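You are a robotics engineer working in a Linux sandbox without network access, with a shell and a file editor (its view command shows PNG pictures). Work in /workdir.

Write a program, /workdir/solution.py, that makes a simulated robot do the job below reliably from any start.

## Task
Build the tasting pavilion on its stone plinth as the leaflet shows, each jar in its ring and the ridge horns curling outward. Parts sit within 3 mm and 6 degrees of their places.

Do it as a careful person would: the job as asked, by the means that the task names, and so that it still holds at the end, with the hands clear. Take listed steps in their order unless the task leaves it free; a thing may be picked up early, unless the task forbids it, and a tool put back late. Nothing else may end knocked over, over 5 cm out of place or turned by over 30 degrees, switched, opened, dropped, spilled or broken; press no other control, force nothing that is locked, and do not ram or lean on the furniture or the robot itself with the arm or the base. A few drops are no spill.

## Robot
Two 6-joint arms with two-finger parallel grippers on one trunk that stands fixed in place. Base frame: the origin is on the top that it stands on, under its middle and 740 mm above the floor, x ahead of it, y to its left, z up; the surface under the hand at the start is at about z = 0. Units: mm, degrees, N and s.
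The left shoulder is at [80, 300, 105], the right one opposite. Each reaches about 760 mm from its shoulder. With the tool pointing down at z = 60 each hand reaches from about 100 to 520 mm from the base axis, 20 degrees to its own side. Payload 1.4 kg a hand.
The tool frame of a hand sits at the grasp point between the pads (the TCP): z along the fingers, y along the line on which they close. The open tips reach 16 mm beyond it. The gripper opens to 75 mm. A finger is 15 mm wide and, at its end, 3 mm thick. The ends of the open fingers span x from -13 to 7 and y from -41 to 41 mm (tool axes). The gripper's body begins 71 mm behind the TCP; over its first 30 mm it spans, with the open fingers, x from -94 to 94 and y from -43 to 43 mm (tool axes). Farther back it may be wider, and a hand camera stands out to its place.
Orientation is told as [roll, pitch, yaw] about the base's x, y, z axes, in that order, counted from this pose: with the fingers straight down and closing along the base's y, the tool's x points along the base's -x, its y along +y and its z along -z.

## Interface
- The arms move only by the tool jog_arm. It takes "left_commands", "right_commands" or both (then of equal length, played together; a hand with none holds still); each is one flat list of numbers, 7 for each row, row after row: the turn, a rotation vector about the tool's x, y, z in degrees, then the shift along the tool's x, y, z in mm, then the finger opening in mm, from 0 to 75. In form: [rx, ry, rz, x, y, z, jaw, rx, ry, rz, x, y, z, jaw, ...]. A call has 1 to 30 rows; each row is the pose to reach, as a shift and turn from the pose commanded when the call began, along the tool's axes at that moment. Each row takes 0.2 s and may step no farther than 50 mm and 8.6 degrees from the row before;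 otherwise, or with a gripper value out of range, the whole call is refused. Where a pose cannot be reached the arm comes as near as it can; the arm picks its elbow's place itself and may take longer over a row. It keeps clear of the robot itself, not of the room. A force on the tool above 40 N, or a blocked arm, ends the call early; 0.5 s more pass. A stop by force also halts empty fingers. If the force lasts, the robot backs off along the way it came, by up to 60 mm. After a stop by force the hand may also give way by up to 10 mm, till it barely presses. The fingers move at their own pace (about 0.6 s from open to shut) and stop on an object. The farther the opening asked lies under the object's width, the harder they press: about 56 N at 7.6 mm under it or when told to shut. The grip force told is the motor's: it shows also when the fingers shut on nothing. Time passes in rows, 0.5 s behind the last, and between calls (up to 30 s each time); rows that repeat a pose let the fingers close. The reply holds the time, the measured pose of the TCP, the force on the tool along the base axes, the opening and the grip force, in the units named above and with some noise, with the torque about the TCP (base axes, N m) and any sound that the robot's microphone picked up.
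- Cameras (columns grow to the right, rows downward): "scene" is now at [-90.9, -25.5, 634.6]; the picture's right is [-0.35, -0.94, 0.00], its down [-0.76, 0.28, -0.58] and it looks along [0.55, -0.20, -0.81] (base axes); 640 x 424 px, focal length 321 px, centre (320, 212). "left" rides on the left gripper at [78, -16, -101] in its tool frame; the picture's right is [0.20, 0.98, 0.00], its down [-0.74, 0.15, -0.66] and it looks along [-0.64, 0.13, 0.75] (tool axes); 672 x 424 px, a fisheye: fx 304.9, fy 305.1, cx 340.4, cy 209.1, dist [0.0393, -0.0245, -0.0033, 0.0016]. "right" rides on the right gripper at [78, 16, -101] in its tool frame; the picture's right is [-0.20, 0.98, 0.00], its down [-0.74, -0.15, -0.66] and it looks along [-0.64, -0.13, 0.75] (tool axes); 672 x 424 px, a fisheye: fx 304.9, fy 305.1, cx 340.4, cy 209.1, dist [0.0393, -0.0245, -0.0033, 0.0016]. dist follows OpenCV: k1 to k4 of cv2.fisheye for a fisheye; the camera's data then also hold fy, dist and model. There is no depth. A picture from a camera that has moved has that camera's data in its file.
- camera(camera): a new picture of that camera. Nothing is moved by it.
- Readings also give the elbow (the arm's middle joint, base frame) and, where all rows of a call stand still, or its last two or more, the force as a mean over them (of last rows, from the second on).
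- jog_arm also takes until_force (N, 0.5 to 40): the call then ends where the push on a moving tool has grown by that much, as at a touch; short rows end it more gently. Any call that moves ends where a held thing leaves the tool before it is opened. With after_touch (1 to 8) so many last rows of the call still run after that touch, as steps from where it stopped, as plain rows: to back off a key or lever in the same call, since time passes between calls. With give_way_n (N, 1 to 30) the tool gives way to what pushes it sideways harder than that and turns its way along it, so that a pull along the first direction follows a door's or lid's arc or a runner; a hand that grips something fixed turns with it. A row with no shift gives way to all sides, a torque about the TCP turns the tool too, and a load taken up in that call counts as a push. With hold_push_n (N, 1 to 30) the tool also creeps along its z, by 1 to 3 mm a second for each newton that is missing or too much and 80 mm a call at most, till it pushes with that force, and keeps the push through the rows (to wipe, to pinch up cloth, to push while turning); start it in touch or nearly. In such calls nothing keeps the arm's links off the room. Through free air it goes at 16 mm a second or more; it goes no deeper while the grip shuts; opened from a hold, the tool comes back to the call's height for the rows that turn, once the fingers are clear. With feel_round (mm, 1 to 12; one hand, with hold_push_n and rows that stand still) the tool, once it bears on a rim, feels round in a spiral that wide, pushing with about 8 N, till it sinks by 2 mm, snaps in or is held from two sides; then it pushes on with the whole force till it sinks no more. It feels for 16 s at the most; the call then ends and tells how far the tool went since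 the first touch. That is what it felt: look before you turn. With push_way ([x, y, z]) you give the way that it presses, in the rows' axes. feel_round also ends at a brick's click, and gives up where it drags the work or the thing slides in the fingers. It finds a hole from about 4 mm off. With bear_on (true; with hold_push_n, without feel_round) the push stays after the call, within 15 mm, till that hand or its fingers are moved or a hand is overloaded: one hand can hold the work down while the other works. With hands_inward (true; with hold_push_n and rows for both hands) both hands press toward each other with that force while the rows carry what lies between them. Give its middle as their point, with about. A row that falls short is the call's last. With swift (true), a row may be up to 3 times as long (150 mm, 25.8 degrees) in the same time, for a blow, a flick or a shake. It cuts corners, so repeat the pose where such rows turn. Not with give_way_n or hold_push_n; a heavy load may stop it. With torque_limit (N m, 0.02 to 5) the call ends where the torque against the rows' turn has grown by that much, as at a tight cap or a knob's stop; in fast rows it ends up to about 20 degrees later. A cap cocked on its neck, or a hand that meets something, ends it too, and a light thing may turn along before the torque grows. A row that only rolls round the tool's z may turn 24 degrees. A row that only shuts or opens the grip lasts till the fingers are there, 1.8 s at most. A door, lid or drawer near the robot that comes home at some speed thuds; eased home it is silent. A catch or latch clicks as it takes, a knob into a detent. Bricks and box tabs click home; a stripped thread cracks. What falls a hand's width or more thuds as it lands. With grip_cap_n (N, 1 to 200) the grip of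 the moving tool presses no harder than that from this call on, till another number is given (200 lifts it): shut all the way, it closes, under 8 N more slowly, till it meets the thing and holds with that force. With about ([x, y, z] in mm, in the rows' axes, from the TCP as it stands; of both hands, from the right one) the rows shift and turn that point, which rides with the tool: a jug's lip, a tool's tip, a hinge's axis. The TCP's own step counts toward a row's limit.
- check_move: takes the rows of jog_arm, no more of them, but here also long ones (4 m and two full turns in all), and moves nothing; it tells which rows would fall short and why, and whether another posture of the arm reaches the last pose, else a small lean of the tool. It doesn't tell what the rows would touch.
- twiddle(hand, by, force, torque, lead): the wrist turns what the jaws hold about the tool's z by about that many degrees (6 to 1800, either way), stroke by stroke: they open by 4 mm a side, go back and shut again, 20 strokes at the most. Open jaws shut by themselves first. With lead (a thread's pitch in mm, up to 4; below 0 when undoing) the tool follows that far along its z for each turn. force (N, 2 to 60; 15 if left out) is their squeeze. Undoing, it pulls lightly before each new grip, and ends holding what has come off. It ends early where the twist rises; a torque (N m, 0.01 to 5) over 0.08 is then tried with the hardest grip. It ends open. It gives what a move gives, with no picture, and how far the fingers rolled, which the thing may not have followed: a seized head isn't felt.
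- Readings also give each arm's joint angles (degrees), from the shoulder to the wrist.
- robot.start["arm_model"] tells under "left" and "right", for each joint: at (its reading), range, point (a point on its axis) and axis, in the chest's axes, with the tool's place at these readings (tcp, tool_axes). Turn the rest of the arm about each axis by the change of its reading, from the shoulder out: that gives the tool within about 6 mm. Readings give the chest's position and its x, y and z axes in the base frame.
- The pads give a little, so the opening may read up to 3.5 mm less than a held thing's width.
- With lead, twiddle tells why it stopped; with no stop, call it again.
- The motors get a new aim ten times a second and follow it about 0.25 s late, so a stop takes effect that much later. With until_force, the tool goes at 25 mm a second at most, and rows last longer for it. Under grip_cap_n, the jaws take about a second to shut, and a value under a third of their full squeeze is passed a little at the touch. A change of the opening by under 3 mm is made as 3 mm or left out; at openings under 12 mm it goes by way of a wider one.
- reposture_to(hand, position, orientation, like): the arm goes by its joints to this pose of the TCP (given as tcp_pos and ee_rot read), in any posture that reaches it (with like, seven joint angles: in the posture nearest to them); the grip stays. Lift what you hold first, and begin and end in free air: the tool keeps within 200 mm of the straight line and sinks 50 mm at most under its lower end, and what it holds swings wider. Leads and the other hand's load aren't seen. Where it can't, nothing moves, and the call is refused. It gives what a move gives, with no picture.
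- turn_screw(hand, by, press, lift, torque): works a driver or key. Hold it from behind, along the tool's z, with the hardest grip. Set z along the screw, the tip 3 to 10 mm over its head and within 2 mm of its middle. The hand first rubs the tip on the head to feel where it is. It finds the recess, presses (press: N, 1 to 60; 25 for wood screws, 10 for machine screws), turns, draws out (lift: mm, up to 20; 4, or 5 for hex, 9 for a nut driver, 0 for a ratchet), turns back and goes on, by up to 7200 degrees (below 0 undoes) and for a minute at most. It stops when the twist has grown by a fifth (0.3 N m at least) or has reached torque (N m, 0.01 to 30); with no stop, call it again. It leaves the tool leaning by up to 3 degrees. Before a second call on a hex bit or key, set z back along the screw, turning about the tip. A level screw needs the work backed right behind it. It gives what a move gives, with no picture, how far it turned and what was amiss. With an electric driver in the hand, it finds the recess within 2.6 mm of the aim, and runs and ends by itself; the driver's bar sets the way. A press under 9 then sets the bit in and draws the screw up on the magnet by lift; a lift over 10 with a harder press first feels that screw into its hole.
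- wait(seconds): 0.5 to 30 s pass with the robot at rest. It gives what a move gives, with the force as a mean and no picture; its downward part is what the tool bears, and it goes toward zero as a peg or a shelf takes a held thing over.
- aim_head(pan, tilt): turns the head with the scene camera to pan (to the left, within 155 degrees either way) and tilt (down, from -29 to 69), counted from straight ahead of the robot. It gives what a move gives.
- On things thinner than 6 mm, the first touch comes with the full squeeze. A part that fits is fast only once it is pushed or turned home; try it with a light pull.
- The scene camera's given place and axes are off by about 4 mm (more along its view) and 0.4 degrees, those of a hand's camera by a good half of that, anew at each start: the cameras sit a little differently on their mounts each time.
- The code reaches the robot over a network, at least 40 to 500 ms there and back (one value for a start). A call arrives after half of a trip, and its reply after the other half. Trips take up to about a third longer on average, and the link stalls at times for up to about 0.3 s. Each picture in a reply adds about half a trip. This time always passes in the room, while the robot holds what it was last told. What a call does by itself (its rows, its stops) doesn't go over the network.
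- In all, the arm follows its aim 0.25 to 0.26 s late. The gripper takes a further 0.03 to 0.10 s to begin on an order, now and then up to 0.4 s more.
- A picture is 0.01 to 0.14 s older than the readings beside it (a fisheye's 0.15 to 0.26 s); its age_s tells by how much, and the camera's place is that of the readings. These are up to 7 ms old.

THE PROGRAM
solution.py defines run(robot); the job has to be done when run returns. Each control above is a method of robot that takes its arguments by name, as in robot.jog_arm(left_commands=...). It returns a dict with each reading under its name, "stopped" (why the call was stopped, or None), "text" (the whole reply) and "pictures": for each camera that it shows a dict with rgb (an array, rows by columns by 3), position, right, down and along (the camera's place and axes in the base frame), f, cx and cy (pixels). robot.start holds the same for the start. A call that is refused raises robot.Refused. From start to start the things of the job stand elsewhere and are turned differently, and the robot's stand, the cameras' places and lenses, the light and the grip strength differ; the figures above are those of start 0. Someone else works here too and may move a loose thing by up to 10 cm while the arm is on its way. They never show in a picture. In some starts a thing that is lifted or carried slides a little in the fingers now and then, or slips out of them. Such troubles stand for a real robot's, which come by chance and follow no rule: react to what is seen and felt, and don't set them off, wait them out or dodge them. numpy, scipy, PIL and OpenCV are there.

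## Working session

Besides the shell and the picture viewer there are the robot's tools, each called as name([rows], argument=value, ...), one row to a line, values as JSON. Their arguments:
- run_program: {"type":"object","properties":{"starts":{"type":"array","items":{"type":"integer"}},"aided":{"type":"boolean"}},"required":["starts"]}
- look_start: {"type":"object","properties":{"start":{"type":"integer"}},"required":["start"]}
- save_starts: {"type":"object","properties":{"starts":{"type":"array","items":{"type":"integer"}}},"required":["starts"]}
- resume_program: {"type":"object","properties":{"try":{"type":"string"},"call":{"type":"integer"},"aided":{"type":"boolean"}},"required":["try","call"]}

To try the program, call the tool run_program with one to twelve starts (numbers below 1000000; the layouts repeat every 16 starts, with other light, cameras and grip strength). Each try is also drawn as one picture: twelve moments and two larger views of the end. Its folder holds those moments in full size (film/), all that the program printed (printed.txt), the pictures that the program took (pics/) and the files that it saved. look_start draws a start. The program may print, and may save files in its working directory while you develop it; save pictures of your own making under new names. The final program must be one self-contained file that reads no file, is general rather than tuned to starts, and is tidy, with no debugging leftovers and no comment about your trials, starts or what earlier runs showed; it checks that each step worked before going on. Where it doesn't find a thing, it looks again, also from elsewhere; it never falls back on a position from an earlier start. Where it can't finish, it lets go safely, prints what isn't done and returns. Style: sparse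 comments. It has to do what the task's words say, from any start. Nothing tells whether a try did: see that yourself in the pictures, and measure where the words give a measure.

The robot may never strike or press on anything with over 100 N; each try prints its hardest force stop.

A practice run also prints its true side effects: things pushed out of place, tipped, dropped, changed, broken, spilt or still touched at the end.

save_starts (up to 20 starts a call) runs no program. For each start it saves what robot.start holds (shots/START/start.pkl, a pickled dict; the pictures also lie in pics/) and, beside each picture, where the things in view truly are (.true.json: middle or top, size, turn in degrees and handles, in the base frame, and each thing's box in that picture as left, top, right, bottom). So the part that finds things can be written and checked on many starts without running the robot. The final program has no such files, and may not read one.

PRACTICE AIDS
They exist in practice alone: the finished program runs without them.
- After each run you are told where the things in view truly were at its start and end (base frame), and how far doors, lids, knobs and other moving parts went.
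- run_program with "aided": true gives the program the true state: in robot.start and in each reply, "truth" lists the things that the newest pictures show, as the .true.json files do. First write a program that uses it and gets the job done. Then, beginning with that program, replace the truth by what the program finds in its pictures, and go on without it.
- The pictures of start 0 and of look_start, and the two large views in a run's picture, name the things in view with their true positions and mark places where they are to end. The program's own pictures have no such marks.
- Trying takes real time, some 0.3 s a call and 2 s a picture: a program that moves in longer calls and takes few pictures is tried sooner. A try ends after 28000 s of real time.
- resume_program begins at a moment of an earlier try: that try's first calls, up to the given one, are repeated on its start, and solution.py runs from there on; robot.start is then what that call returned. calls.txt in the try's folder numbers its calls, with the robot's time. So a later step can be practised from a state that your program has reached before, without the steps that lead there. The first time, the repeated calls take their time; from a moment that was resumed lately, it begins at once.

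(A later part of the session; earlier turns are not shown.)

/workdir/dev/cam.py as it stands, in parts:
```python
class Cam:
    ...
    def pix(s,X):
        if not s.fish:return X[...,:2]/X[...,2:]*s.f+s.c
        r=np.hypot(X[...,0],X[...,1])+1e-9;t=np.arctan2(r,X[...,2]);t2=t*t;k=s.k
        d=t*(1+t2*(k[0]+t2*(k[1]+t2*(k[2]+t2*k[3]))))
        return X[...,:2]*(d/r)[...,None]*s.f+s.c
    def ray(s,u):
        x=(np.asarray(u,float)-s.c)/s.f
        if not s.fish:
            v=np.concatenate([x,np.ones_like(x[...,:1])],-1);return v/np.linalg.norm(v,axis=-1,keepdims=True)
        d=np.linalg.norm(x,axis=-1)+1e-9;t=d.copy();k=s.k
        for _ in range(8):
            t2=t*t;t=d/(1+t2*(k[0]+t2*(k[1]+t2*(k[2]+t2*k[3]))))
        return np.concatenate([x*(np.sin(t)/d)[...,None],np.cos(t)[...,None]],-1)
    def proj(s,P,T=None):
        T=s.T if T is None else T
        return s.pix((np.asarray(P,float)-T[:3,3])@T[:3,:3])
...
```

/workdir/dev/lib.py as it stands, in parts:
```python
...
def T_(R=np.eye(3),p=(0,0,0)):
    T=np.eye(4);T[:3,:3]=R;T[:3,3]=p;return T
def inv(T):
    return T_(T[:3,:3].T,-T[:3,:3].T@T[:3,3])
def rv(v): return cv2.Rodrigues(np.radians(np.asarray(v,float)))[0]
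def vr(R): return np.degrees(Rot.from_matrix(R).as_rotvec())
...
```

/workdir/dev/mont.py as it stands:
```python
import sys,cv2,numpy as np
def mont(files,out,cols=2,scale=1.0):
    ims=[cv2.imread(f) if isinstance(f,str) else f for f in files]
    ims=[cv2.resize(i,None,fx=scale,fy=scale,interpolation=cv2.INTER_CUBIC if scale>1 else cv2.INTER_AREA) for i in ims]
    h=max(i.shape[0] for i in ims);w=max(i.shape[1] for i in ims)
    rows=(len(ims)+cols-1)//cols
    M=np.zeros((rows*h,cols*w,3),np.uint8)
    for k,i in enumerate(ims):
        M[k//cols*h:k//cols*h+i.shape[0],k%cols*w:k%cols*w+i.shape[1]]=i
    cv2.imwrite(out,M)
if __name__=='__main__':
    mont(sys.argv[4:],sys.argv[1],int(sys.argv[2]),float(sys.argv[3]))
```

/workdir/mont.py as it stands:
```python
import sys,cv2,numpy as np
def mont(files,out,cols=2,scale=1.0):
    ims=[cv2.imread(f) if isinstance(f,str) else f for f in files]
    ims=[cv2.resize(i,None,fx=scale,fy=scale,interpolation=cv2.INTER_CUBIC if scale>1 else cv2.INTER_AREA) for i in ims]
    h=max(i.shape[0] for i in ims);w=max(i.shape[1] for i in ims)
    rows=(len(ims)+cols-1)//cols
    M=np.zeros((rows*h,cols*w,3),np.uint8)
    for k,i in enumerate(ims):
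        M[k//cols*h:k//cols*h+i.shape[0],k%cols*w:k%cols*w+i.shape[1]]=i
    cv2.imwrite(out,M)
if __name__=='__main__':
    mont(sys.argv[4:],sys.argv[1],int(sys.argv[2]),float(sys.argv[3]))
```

View /workdir/v/a.png

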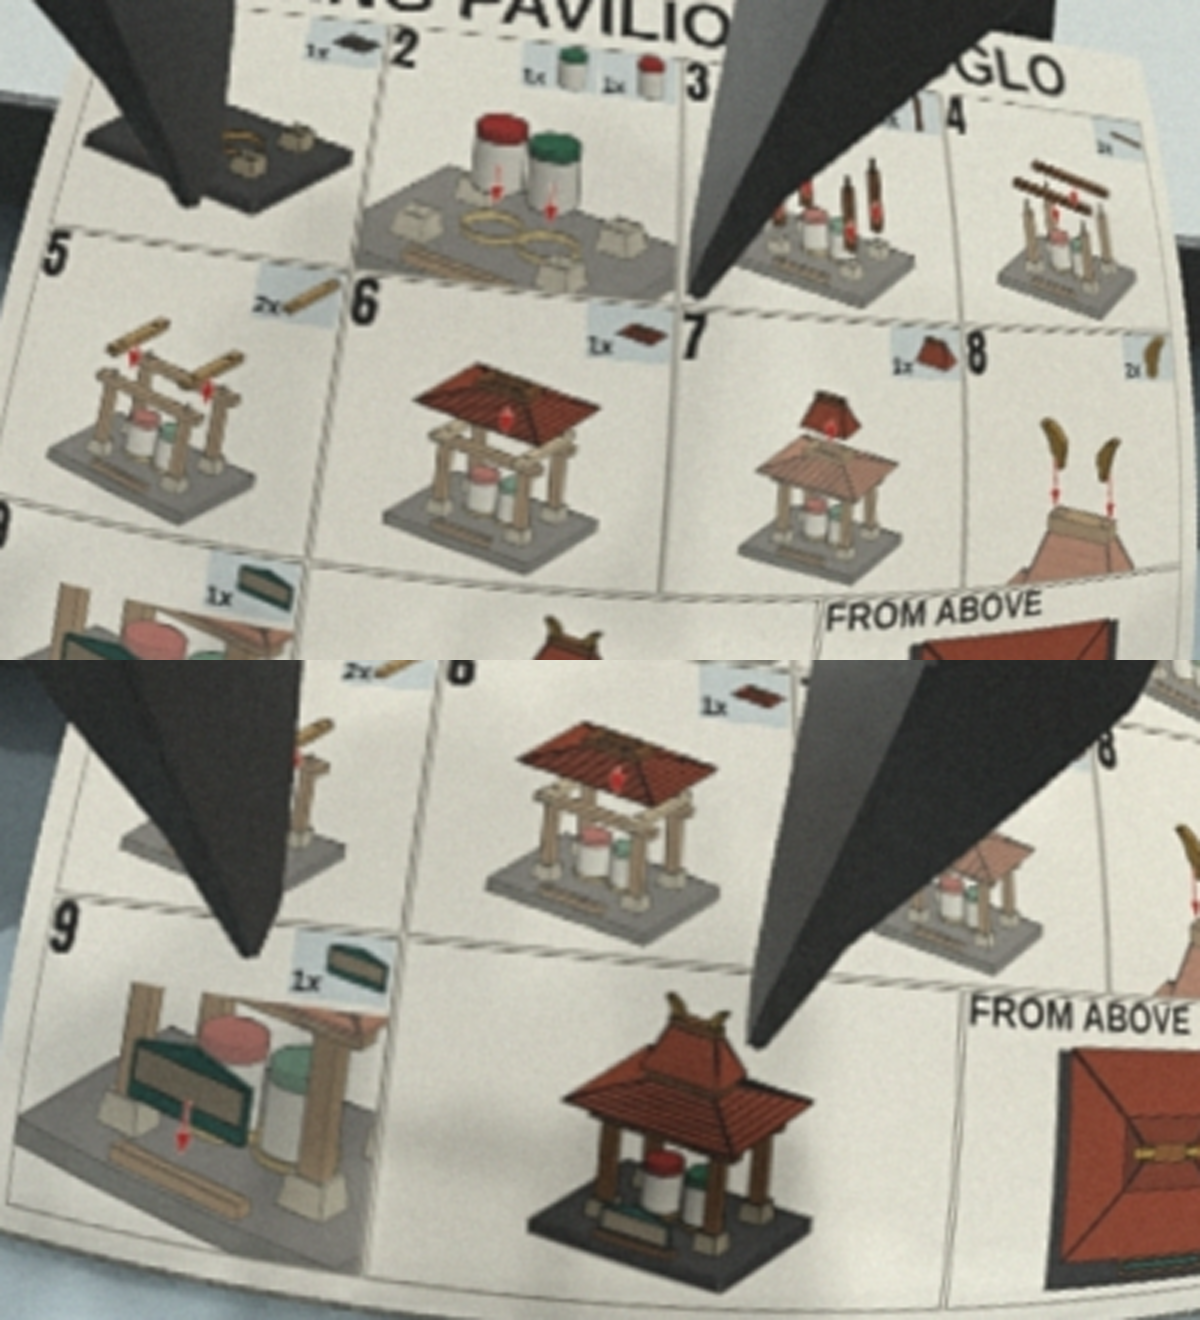

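View /workdir/v/b.png

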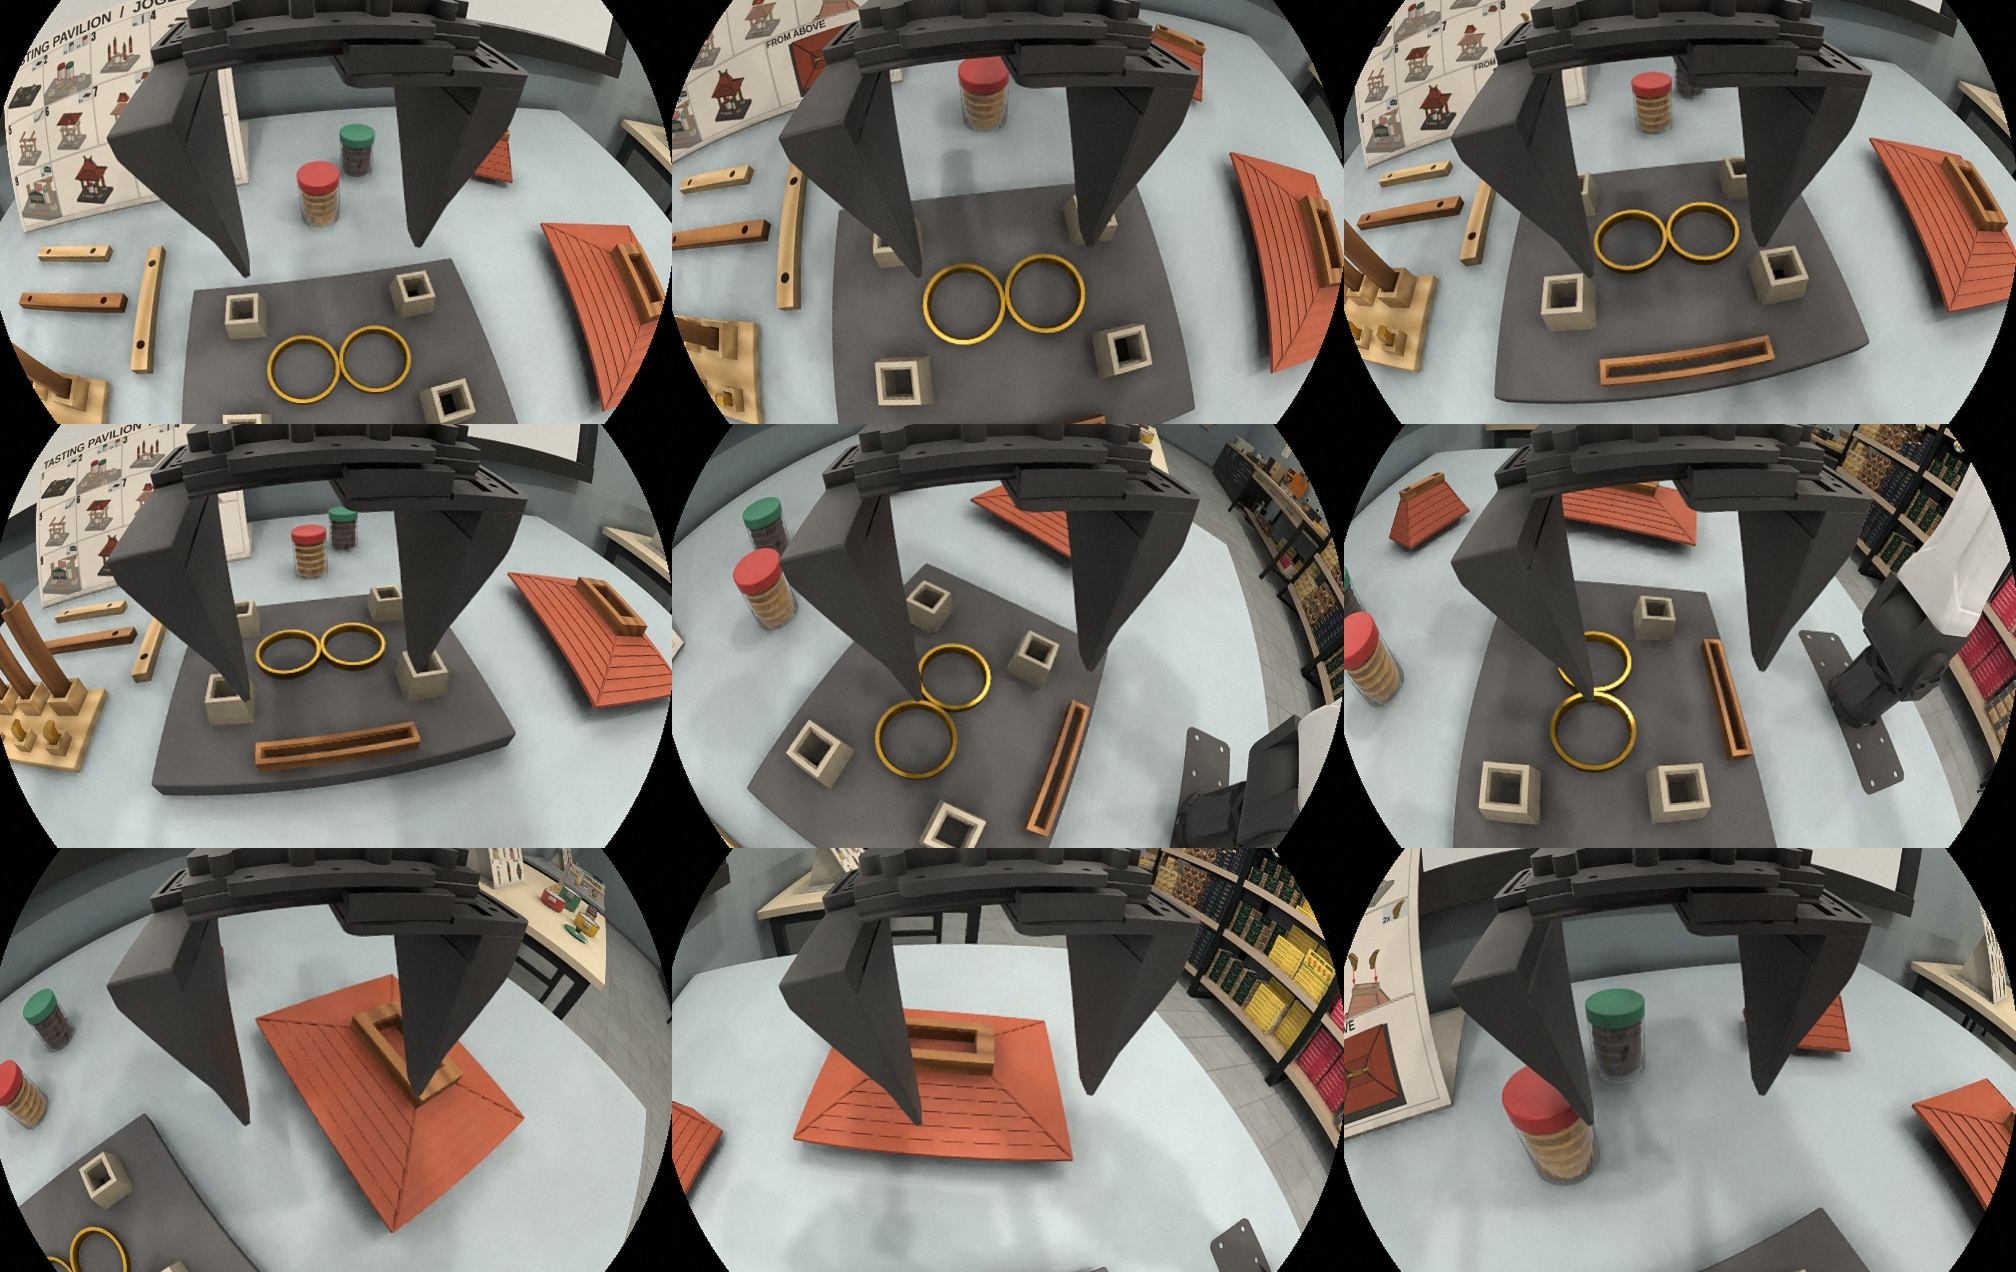

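```bash
cd /workdir/dev; python3 - <<'E'
from lib import *
from mont import mont
import pickle
L=pickle.load(open('../runs/002_start0/log.pkl','rb'))
u=lambda i:L[i]['pic']['rgb'][::-1,::-1,::-1]
mont([u(3)[130:424,130:550],u(4)[150:400,130:540]],'../v/a.png',1,3)
mont([u(i) for i in (28,29,30,31,32,19)],'../v/b.png',3,1)
E
```

```text
(no output)
```

View /workdir/v/a.png

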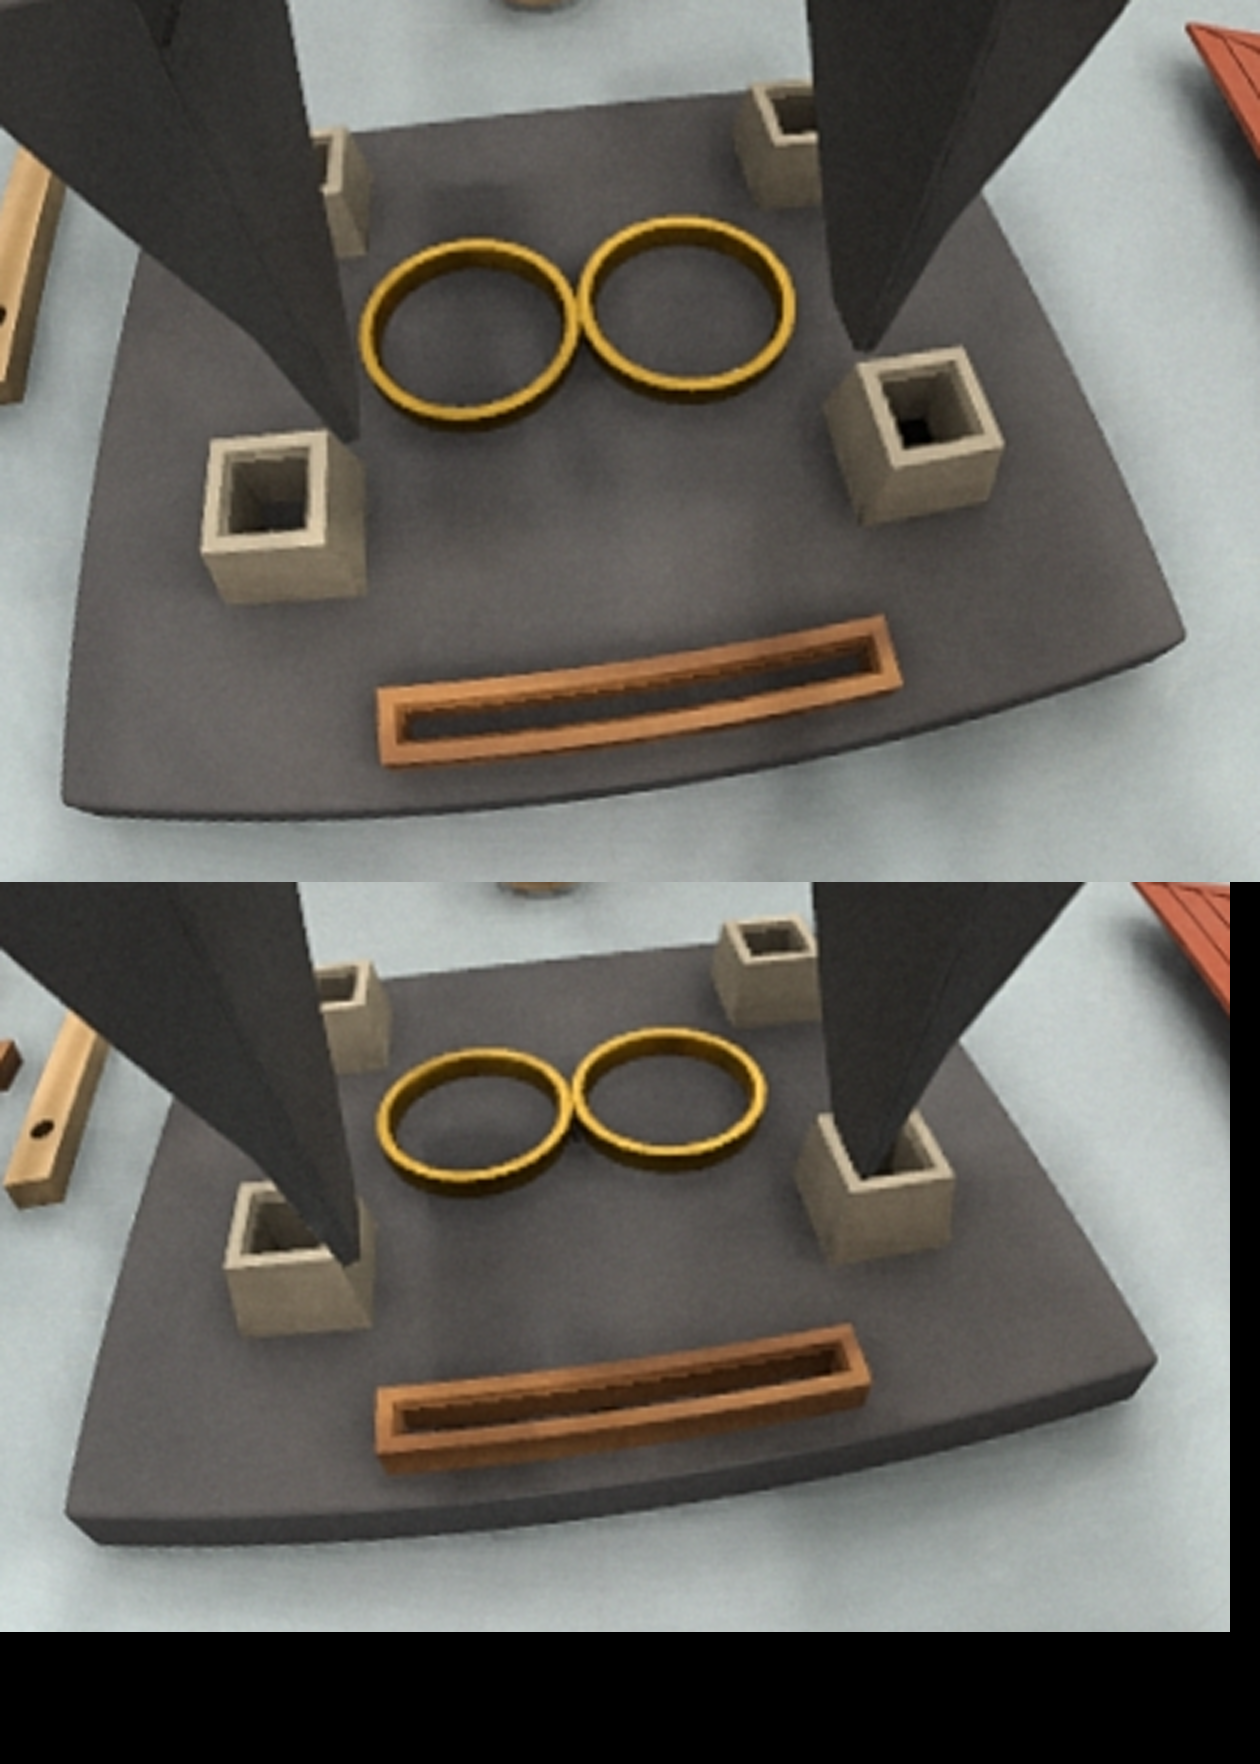

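View /workdir/v/b.png

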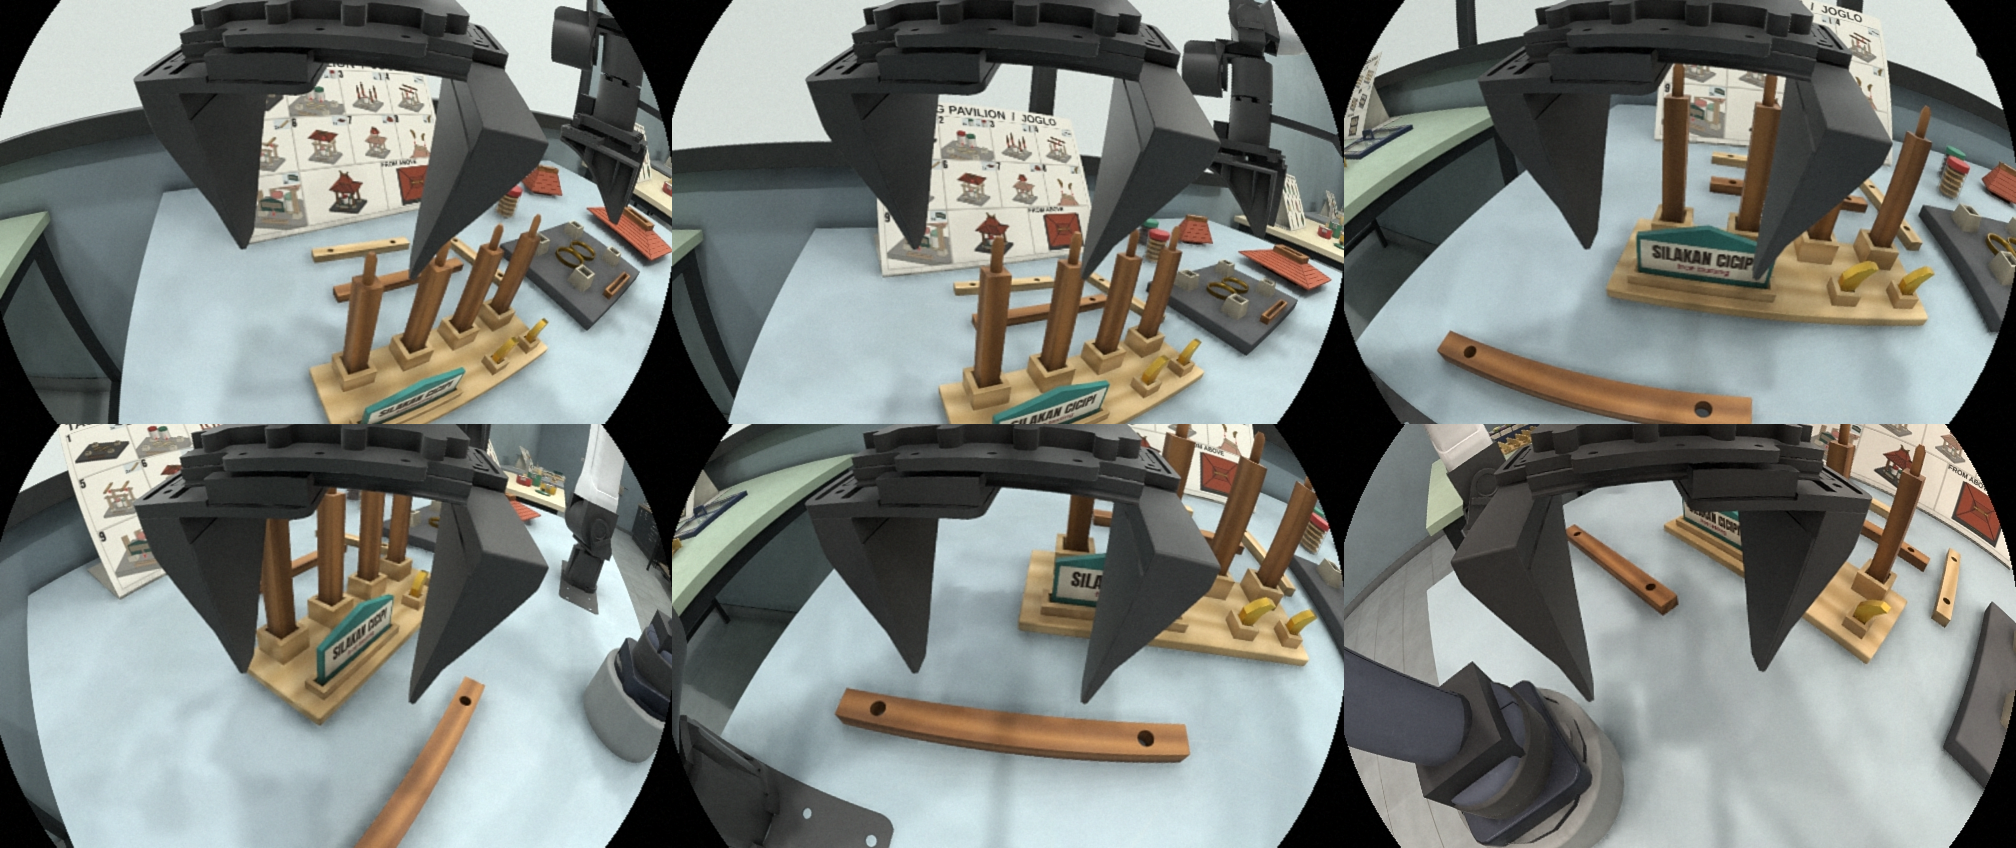

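```bash
cd /workdir/dev; cat > shape.py <<'E'
def rect(a,b,z,x=0,y=0): return np.array([[x-a/2,y-b/2,z],[x+a/2,y-b/2,z],[x+a/2,y+b/2,z],[x-a/2,y+b/2,z]],float)
def circ(d,z,x=0,y=0,n=24):
    t=np.arange(n)*2*np.pi/n;r=d/2*(1+(np.pi/n)**2/3)
    return np.c_[x+r*np.cos(t),y+r*np.sin(t),np.full(n,z)]
def loft(rings,mat,caps=(1,1),hide=()): return dict(rings=np.array(rings,float),mat=mat,caps=caps,hide=hide)
def verts(lofts): return np.concatenate([l['rings'].reshape(-1,3) for l in lofts])
class Shape:
    def __init__(s,lofts,gap=3.):
        s.V=verts(lofts);faces=[];o=0;soft=set();hid=set();mats=[]
        for l in lofts:
            m,n=l['rings'].shape[:2];k=len(faces)
            for a in range(m-1):
                for i in range(n):
                    j=(i+1)%n;faces.append([o+a*n+i,o+a*n+j,o+a*n+n+j,o+a*n+n+i])
            if l['caps'][0]:faces.append([o+i for i in range(n)][::-1])
            if l['caps'][1]:faces.append([o+(m-1)*n+i for i in range(n)])
            for a in l['hide']:hid|={o+a*n+i for i in range(n)}
            mats+=[l['mat']]*(len(faces)-k);o+=m*n
        N=[];E={};tri=[];s.tf=[]
        for k,f in enumerate(faces):
            p=s.V[f];v=np.cross(p,np.roll(p,-1,0)).sum(0);N.append(v/(np.linalg.norm(v)+1e-9))
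            for a,b in zip(f,f[1:]+f[:1]):E.setdefault((min(a,b),max(a,b)),[]).append(k)
            tri+=[[f[0],f[i],f[i+1]] for i in range(1,len(f)-1)];s.tf+=[k]*(len(f)-2)
        s.tri=s.V[np.array(tri)];N=np.array(N);rows=[]
        for (a,b),fs in E.items():
            if a in hid and b in hid:continue
            n=max(1,int(round(np.linalg.norm(s.V[a]-s.V[b])/gap)))
            rows+=[(a,b,(i+.5)/n,fs[0],fs[-1]) for i in range(n)]
        rows=np.array(rows);s.a,s.b,f1,f2=(rows[:,i].astype(int) for i in(0,1,3,4));s.t=rows[:,2:3]
        s.P=s.pts(s.V);s.D=s.V[s.b]-s.V[s.a];s.D/=np.linalg.norm(s.D,axis=1)[:,None]+1e-9
        s.n1,s.n2=N[f1],N[f2];s.sharp=((s.n1*s.n2).sum(1)<.85)|(f1==f2);s.mat=np.array(mats)[f1]
        s.mid=(s.V.max(0)+s.V.min(0))/2;s.rad=np.linalg.norm(s.V-s.mid,axis=1).max()
    def pts(s,V): return V[s.a]*(1-s.t)+V[s.b]*s.t
    def blocks(s,eye,P,slack=1.):
        out=np.zeros(len(P),bool);d=P-eye;L=np.linalg.norm(d,axis=1);d=d/L[:,None];c=s.mid-eye
        along=d@c;i=np.flatnonzero((c@c-along**2<s.rad**2)&(along-s.rad<L))
        if not len(i):return out
        A=s.tri-eye;n=np.cross(A[:,1]-A[:,0],A[:,2]-A[:,0]);h=(n*A[:,0]).sum(1);k=h<0;A,n,h=A[k],n[k],h[k]
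        d=d[i];hit=np.ones((len(i),len(A)),bool)
        for a in range(3):hit&=d@np.cross(A[:,a],A[:,(a+1)%3]).T<0
        hit&=(d@n.T)*(L[i,None]-slack)<h
        out[i]=hit.any(1);return out
def app(T,P): return P@T[:3,:3].T+T[:3,3]
def visible(cam,shape,T,others=()):
    eye=inv(T)[:3,3];v=eye-shape.P;v/=np.linalg.norm(v,axis=1)[:,None]
    a,b=(shape.n1*v).sum(1),(shape.n2*v).sum(1)
    rim=(a>0)!=(b>0)
    i=np.flatnonzero(rim|(shape.sharp&(a>0)&(b>0)))
    X=app(T,shape.P[i]);u=cam.pix(X);h,w=cam.rgb.shape[:2]
    ok=(X[:,2]>5)&(u[:,0]>3)&(u[:,0]<w-4)&(u[:,1]>3)&(u[:,1]<h-4)
    if cam.fish:ok&=np.linalg.norm(u-cam.c,axis=1)<325
    i=i[ok];i=i[~shape.blocks(eye,shape.P[i])]
    for sh,To in others:
        i=i[~sh.blocks(inv(To)[:3,3],app(inv(To)@T,shape.P[i]),.3)]
    return i,rim[i]
def normals(cam,X,D):
    u=cam.pix(X);t=cam.pix(X+D*.5)-u;l=np.linalg.norm(t,axis=1)[:,None]+1e-9;t/=l
    return u,np.c_[-t[:,1],t[:,0]]
def profile(img,u,n,R):
    o=np.arange(-R-1,R+1.01,.5);t=np.c_[n[:,1],-n[:,0]];acc=0
    for k in(-1.2,0,1.2):
        g=((u+k*t)[:,None]+o[None,:,None]*n[:,None]).astype(np.float32)
        acc=acc+cv2.remap(img,g[...,0],g[...,1],cv2.INTER_LINEAR,borderMode=cv2.BORDER_REPLICATE)
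    return o,acc/3
def edges(cam,u,n,R):
    if not hasattr(cam,'img'):cam.img=cv2.GaussianBlur(cam.rgb.astype(np.float32),(0,0),.5)
    o,p=profile(cam.img,u,n,R)
    g=np.linalg.norm(p[:,2:]-p[:,:-2],axis=2);m=g[:,1:-1];l,r=g[:,:-2],g[:,2:]
    peak=(m>=l)&(m>r)
    off=o[2:-2]+.25*(l-r)/np.minimum(l+r-2*m,-1e-6)*peak
    return off,peak*(m**2/(m**2+12**2))*(m>3.5)
def soft(off,w,at,sig):
    d=off-at[:,None];k=w*np.exp(-d*d/(2*sig*sig));t=k.sum(1)
    return (k*d).sum(1)/(t+1e-9),t/(t+.25)
def step(T,d,c=(0,0,0)):
    R=rv(d[3:]);c=np.asarray(c,float);return T@T_(R,d[:3]+c-R@c)
def draw(cam,items,scale=2,flip=True,box=None):
    im=cv2.resize(np.ascontiguousarray(cam.rgb[...,::-1]),None,fx=scale,fy=scale,interpolation=cv2.INTER_CUBIC)
    for k,(sh,T) in enumerate(items):
        i,rim=visible(cam,sh,T,items[:k]+items[k+1:])
        for p in cam.pix(app(T,sh.P[i])):
            x,y=np.round((p+.5)*scale-.5).astype(int);im[y:y+1+(scale>2),x:x+1+(scale>2)]=[(0,255,0),(255,0,255),(255,255,0),(0,255,255),(255,0,0)][k%5]
    if flip and cam.fish:im=im[::-1,::-1]
    if box:im=im[box[1]*scale:box[3]*scale,box[0]*scale:box[2]*scale]
    return np.ascontiguousarray(im)
E
cat kin.py cam.py shape.py > lib.py
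cat > t.py <<'E'
from lib import *
from scipy.optimize import least_squares
import pickle
np.set_printoptions(precision=2,suppress=True,linewidth=150)
L=pickle.load(open('../runs/002_start0/log.pkl','rb'))
def up(x,y):return np.array([671-x,423-y])
A=lambda x,y:up(130+(x+.5)/3-.5,130+(y+.5)/3-.5)
B=lambda x,y:up(130+(x+.5)/3-.5,150+(y-882+.5)/3-.5)
# names -> pixel in pic 3 / pic 4
pts={'FL':((65,800),(67,1514)),'FR':((1186,635),(1158,1358)),'s1a':((200,550),(225,1270)),'s1b':((210,438),(240,1183)),'s2a':((893,467),(850,1190)),'s2b':((1003,447),(954,1178)),'s2c':((963,348),None),'s2base':((864,526),(836,1263)),'s1base':((225,603),(240,1335)),
'slotL':((381,767),(376,1455)),'slotL2':((377,689),(377,1389)),'slotR':((902,683),(869,1377)),'slotR2':((884,616),(850,1325)),'r1':((470,330),(475,1115)),'r2':((687,303),(670,1092)),'s3a':((773,142),(742,958)),'s3b':((750,85),(722,920)),'s4':((345,130),(371,962)),'FRb':(None,(1133,1398)),'FLb':(None,(100,1545))}
c3,c4=Cam(L[3]['pic']),Cam(L[4]['pic'])
def tri(Ts,us):
    M=0;b=0
    for c,T,u in zip((c3,c4),Ts,us):
        d=T[:3,:3]@c.ray(u);Q=np.eye(3)-np.outer(d,d);M=M+Q;b=b+Q@T[:3,3]
    return np.linalg.solve(M,b)
names=[k for k,v in pts.items() if v[0] and v[1]]
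def res(x):
    Ts=[step(c3.T,x[:6]),step(c4.T,x[6:12])];r=[];P={}
    for k in names:
        us=[A(*pts[k][0]),B(*pts[k][1])];P[k]=tri(Ts,us)-[307,-300,0]
        for c,T,u in zip((c3,c4),Ts,us):r+=list(c.proj(P[k]+[307,-300,0],T)-u)
    r+=list(P['FL'][:2]-[-97.5,125])+list(P['FR'][:2]-[-97.5,-125])+[P['FL'][2]-P['FR'][2]]+[P[k][2]-42 for k in('s1a','s1b','s2a','s2b','s3a','s3b','s4')]
    res.P=P;res.Ts=Ts
    return np.r_[r,x*.02]
s=least_squares(res,np.zeros(12));res(s.x);print(s.x,s.cost)
for k,v in res.P.items():print(k,v)
E
python3 t.py
```

```text
[-3.72 14.33  7.97  4.76  2.57 -2.48 -5.96 12.63  6.46  3.97  3.11 -2.15] 3.900048215301395
FL [-97.5  124.98  22.16]
FR [ -97.51 -124.97   22.17]
s1a [-46.84  83.83  41.28]
s1b [-22.2   82.74  42.82]
s2a [-48.3  -57.64  43.25]
s2b [-47.88 -84.47  40.65]
s2base [-53.17 -55.64  22.3 ]
s1base [-53.19  85.32  23.95]
slotL [-91.16  49.54  33.84]
slotL2 [-75.63  49.56  32.97]
slotR [-90.36 -50.02  35.22]
slotR2 [-75.75 -50.95  31.96]
r1 [ 7.78 26.09 26.63]
r2 [  9.14 -27.26  24.61]
s3a [ 42.44 -55.23  42.72]
s3b [ 64.89 -54.77  41.73]
s4 [65.03 54.99 41.54]
```

```bash
cd /workdir/dev; cat > ba.py <<'E'
from lib import *
import pickle
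from mont import mont
np.set_printoptions(precision=2,suppress=True,linewidth=170)
class Body:
    def __init__(s,fn,T,free=(0,1,5),name='',gap=3.): s.fn=fn;s.T=T;s.free=list(free);s.name=name;s.gap=gap
def ba(cams,bodies,par,free,sigs=(6,4,3,2,1.5,1,1,.8,.8,.8),camfree=True,occ=None,quiet=False,par_from=2.1,camprior=(30,8)):
    """cams have .T (updated in place)"""
    nc=6*len(cams) if camfree else 0;ob=np.cumsum([nc]+[len(b.free) for b in bodies]);npar=ob[-1]+len(free)
    for sig in sigs:
        H=np.zeros((npar,npar));g=np.zeros(npar);cache={};stat=[]
        for b in bodies:
            if b.fn not in cache:
                sh=Shape(b.fn(par),b.gap);dP=[]
                for k in free:
                    q=dict(par);q[k]+=.01;dP.append((sh.pts(verts(b.fn(q)))-sh.P)/.01)
                cache[b.fn]=(sh,np.array(dP).reshape(len(free),len(sh.P),3))
            b.sh,b.dP=cache[b.fn]
        for ci,c in enumerate(cams):
            items=[(b.sh,inv(c.T)@(b.T[ci] if isinstance(b.T,dict) else b.T)) for b in bodies];tot=0;cnt=0;e2=0
            ex=occ(c) if occ else []
            for bi,b in enumerate(bodies):
                if hasattr(c,'only') and b.name not in c.only:continue
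                sh,T=items[bi];i,rim=visible(c,sh,T,items[:bi]+items[bi+1:]+ex)
                if len(i)<3:continue
                X=app(T,sh.P[i]);u,n=normals(c,X,sh.D[i]@T[:3,:3].T)
                off,w=edges(c,u,n,int(2.5*sig+2));r,w=soft(off,w,np.zeros(len(i)),sig)
                G=np.stack([((c.pix(X+np.eye(3)[k]*.01)-u)*n).sum(1)/.01 for k in range(3)],1)
                J=np.zeros((len(i),npar))
                if camfree:J[:,6*ci:6*ci+6]=-np.c_[G,np.radians(np.cross(X,G))]
                Gb=G@T[:3,:3];J[:,ob[bi]:ob[bi+1]]=np.c_[Gb,np.radians(np.cross(sh.P[i],Gb))][:,b.free]
                if sig<par_from:J[:,ob[-1]:]=np.einsum('kij,ij->ik',b.dP[:,i],Gb)
                H+=J.T@(J*w[:,None]);g+=J.T@(w*r);tot+=w.sum();cnt+=len(w);e2+=(w*r*r).sum()
            stat.append((cnt,round(tot/max(cnt,1),2),round(np.sqrt(e2/(tot+1e-9)),2)))
        H+=np.eye(npar)*.3;d=np.linalg.solve(H,g)
        if camfree:
            for ci,c in enumerate(cams):c.T=step(c.T,d[6*ci:6*ci+6])
        for bi,b in enumerate(bodies):
            e=np.zeros(6);e[b.free]=d[ob[bi]:ob[bi+1]];b.T=step(b.T,e)
        for k,v in zip(free,d[ob[-1]:]):par[k]+=v
    if not quiet:
        sd=np.sqrt(np.diag(np.linalg.inv(H)))[ob[-1]:]*.5
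        print(' '.join(f'{a}/{b}/{c}' for a,b,c in stat));print(', '.join(f'{k}={par[k]:.2f}({s:.2f})' for k,s in zip(free,sd)))
    return stat
def score(c,items,sig=1.5):
    t=0
    for k,(sh,T) in enumerate(items):
        i,rim=visible(c,sh,T)
        if len(i)<3:continue
        u,n=normals(c,app(T,sh.P[i]),sh.D[i]@T[:3,:3].T);off,w=edges(c,u,n,4);t+=soft(off,w,np.zeros(len(i)),sig)[1].sum()
    return t
def coarse(c,bodies,par,R=45,occ=None):
    """image-shift + roll search"""
    g=cv2.GaussianBlur(c.rgb.astype(np.float32),(0,0),1.5)
    gx,gy=cv2.Sobel(g,cv2.CV_32F,1,0)/8,cv2.Sobel(g,cv2.CV_32F,0,1)/8
    maps=[]
    for a in np.arange(8)*np.pi/8:
        m=np.linalg.norm(gx*np.cos(a)+gy*np.sin(a),axis=2)-np.linalg.norm(-gx*np.sin(a)+gy*np.cos(a),axis=2);m=np.maximum(m,0)
        maps.append(cv2.GaussianBlur(m/(m+5),(0,0),1.5))
    maps=np.array(maps);X=[];D=[]
    items=[(Shape(b.fn(par),5),inv(c.T)@b.T) for b in bodies]
    for k,(sh,T) in enumerate(items):
        i,_=visible(c,sh,T,items[:k]+items[k+1:]+(occ(c) if occ else []));X.append(app(T,sh.P[i]));D.append(sh.D[i]@T[:3,:3].T)
    X=np.concatenate(X);D=np.concatenate(D);best=(-1,)
    for rz in np.arange(-6,6.1,1.5):
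      for rx in np.arange(-7,7.1,.7):
        for ry in np.arange(-7,7.1,.7):
            Rm=rv([rx,ry,rz])
            if ry==-7:u,n=normals(c,X@rv([rx,0,rz]).T,D);k=np.round(np.arctan2(n[:,1],n[:,0])/np.pi*8).astype(int)%8
            u=np.round(c.pix(X@Rm.T)).astype(int);s=maps[k,u[:,1].clip(0,423),u[:,0].clip(0,c.rgb.shape[1]-1)].sum()
            if s>best[0]:best=(s,Rm)
    c.T=c.T@T_(best[1].T)
def show(cams,bodies,par,out='../v/a.png',cols=2,scale=2,box=None,occ=None):
    mont([draw(c,[(Shape(b.fn(par),b.gap),inv(c.T)@b.T) for b in bodies],scale,box=box[k] if isinstance(box,list) else box) for k,c in enumerate(cams)],out,cols,1)
E
cat > parts0.py <<'E'
from lib import *
PAR=dict(h=21,x0=10,sx=45,sy=70,sb=32,st=26,si=20,sh=42,ro=54,ri=48,ry=27,rh=27,kx=-83,ka=15,kb=100,kh=33,kia=9,kib=94,L=250,W=195,sj=17,sc=38)
def plinth(p):
    o=[loft([rect(p['W'],p['L'],0),rect(p['W'],p['L'],p['h'])],'stone')]
    for a in(-1,1):
        for b in(-1,1):
            x,y=p['x0']+a*p['sx'],b*p['sy']
            o.append(loft([rect(w,w,z,x,y) for w,z in((p['sb'],p['h']),(p['st'],p['sh']),(p['si'],p['sh']),(p['sj'],p['sc']),(p['sj'],p['h']))],'sand',(0,0),hide=(3,4)))
        o.append(loft([circ(d,z,p['x0'],a*p['ry']) for d,z in((p['ro'],p['h']),(p['ro'],p['rh']),(p['ri'],p['rh']),(p['ri'],p['h']))],'gold',(0,0)))
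    o.append(loft([rect(a,b,z,p['kx']) for a,b,z in((p['ka'],p['kb'],p['h']),(p['ka'],p['kb'],p['kh']),(p['kia'],p['kib'],p['kh']),(p['kia']-2,p['kib']-2,p['kh']-3),(p['kia']-2,p['kib']-2,p['h']))],'teak',(0,0),hide=(3,4)))
    return o
E
cat > t.py <<'E'
from ba import *
from parts0 import *
L=pickle.load(open('../runs/002_start0/log.pkl','rb'))
cams=[Cam(L[i]['pic']) for i in range(10)];T0=[c.T.copy() for c in cams]
B=[Body(plinth,T_(p=[307,-300,0]),())]
for c in cams:coarse(c,B,PAR)
ba(cams,B,PAR,[],sigs=(8,8,6,6,4,4,3,3,2,2))
ba(cams,B,PAR,[k for k in PAR if k not in('L','sj','sc')],sigs=(2,2,1.5,1.5,1.5,1,1,1,.8,.8,.8,.8))
for c,T,e in zip(cams,T0,L):print(c.T[:3,3]-T[:3,3],vr(c.T[:3,:3]@T[:3,:3].T),e['last']['right_joint angles'])
show([cams[3],cams[6]],B,PAR,cols=1,box=(60,130,600,424))
E
time python3 t.py
```

```text
834/0.75/0.84 1002/0.65/1.05 927/0.66/0.95 1312/0.67/0.95 1288/0.68/0.98 1284/0.66/1.01 1187/0.72/0.94 1204/0.71/1.0 1156/0.63/0.88 1167/0.65/0.89

719/0.75/0.31 852/0.65/0.37 801/0.67/0.35 1179/0.66/0.32 1174/0.66/0.35 1173/0.64/0.38 1055/0.7/0.37 1062/0.71/0.36 1033/0.63/0.36 1042/0.64/0.32
h=15.99(0.08), x0=12.63(0.03), sx=48.11(0.02), sy=70.25(0.02), sb=31.65(0.03), st=26.26(0.02), si=22.39(0.91), sh=38.90(0.09), ro=53.64(0.03), ri=47.81(0.03), ry=27.06(0.01), rh=23.88(0.08), kx=-82.67(0.03), ka=14.94(0.03), kb=100.24(0.08), kh=26.98(0.08), kia=7.98(0.04), kib=93.64(0.12), W=195.05(0.05)
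[ 2.98 -4.9  -4.85] [0.25 0.53 3.74] [-0.1, 5.3, 0.0, 90.4, 79.1, 89.9, 0.0]
[ 3.74 -5.07 -5.52] [1.59 0.11 3.39] [0.1, 22.5, 0.0, 85.3, 86.8, 90.1, 0.0]
[ 4.12 -5.05 -5.74] [1.54 0.28 3.44] [0.0, 25.4, 0.0, 81.7, 87.4, 90.1, 0.0]
[ 2.48 -4.64 -5.7 ] [0.62 0.46 3.52] [0.0, -5.7, 0.0, 114.0, 71.7, 90.0, -0.1]
[ 2.85 -4.61 -5.7 ] [-0.    0.56  3.61] [-0.3, -24.6, 0.0, 126.5, 67.9, 89.8, -0.2]
[ 2.98 -3.93 -6.02] [-0.51  0.57  3.67] [-0.3, -33.0, 0.0, 133.0, 64.0, 89.8, -0.3]
[-3.92 -2.77 -3.58] [1.43 0.23 3.58] [-7.3, 8.4, 0.0, 99.3, 85.7, 92.1, 52.5]
[ 7.96  0.17 -8.58] [1.65 0.4  3.21] [7.1, 8.9, 0.0, 99.0, 86.0, 88.4, -52.5]
[-6.41 -0.02 -3.48] [1.38 0.24 3.45] [-3.1, 3.4, 0.0, 105.9, 84.4, 90.7, 86.7]
[ 7.49  5.33 -9.44] [1.8  0.4  3.47] [3.2, 3.5, 0.0, 105.9, 84.4, 89.3, -86.7]
real	0m6.433s
user	0m9.140s
sys	0m0.317s
```

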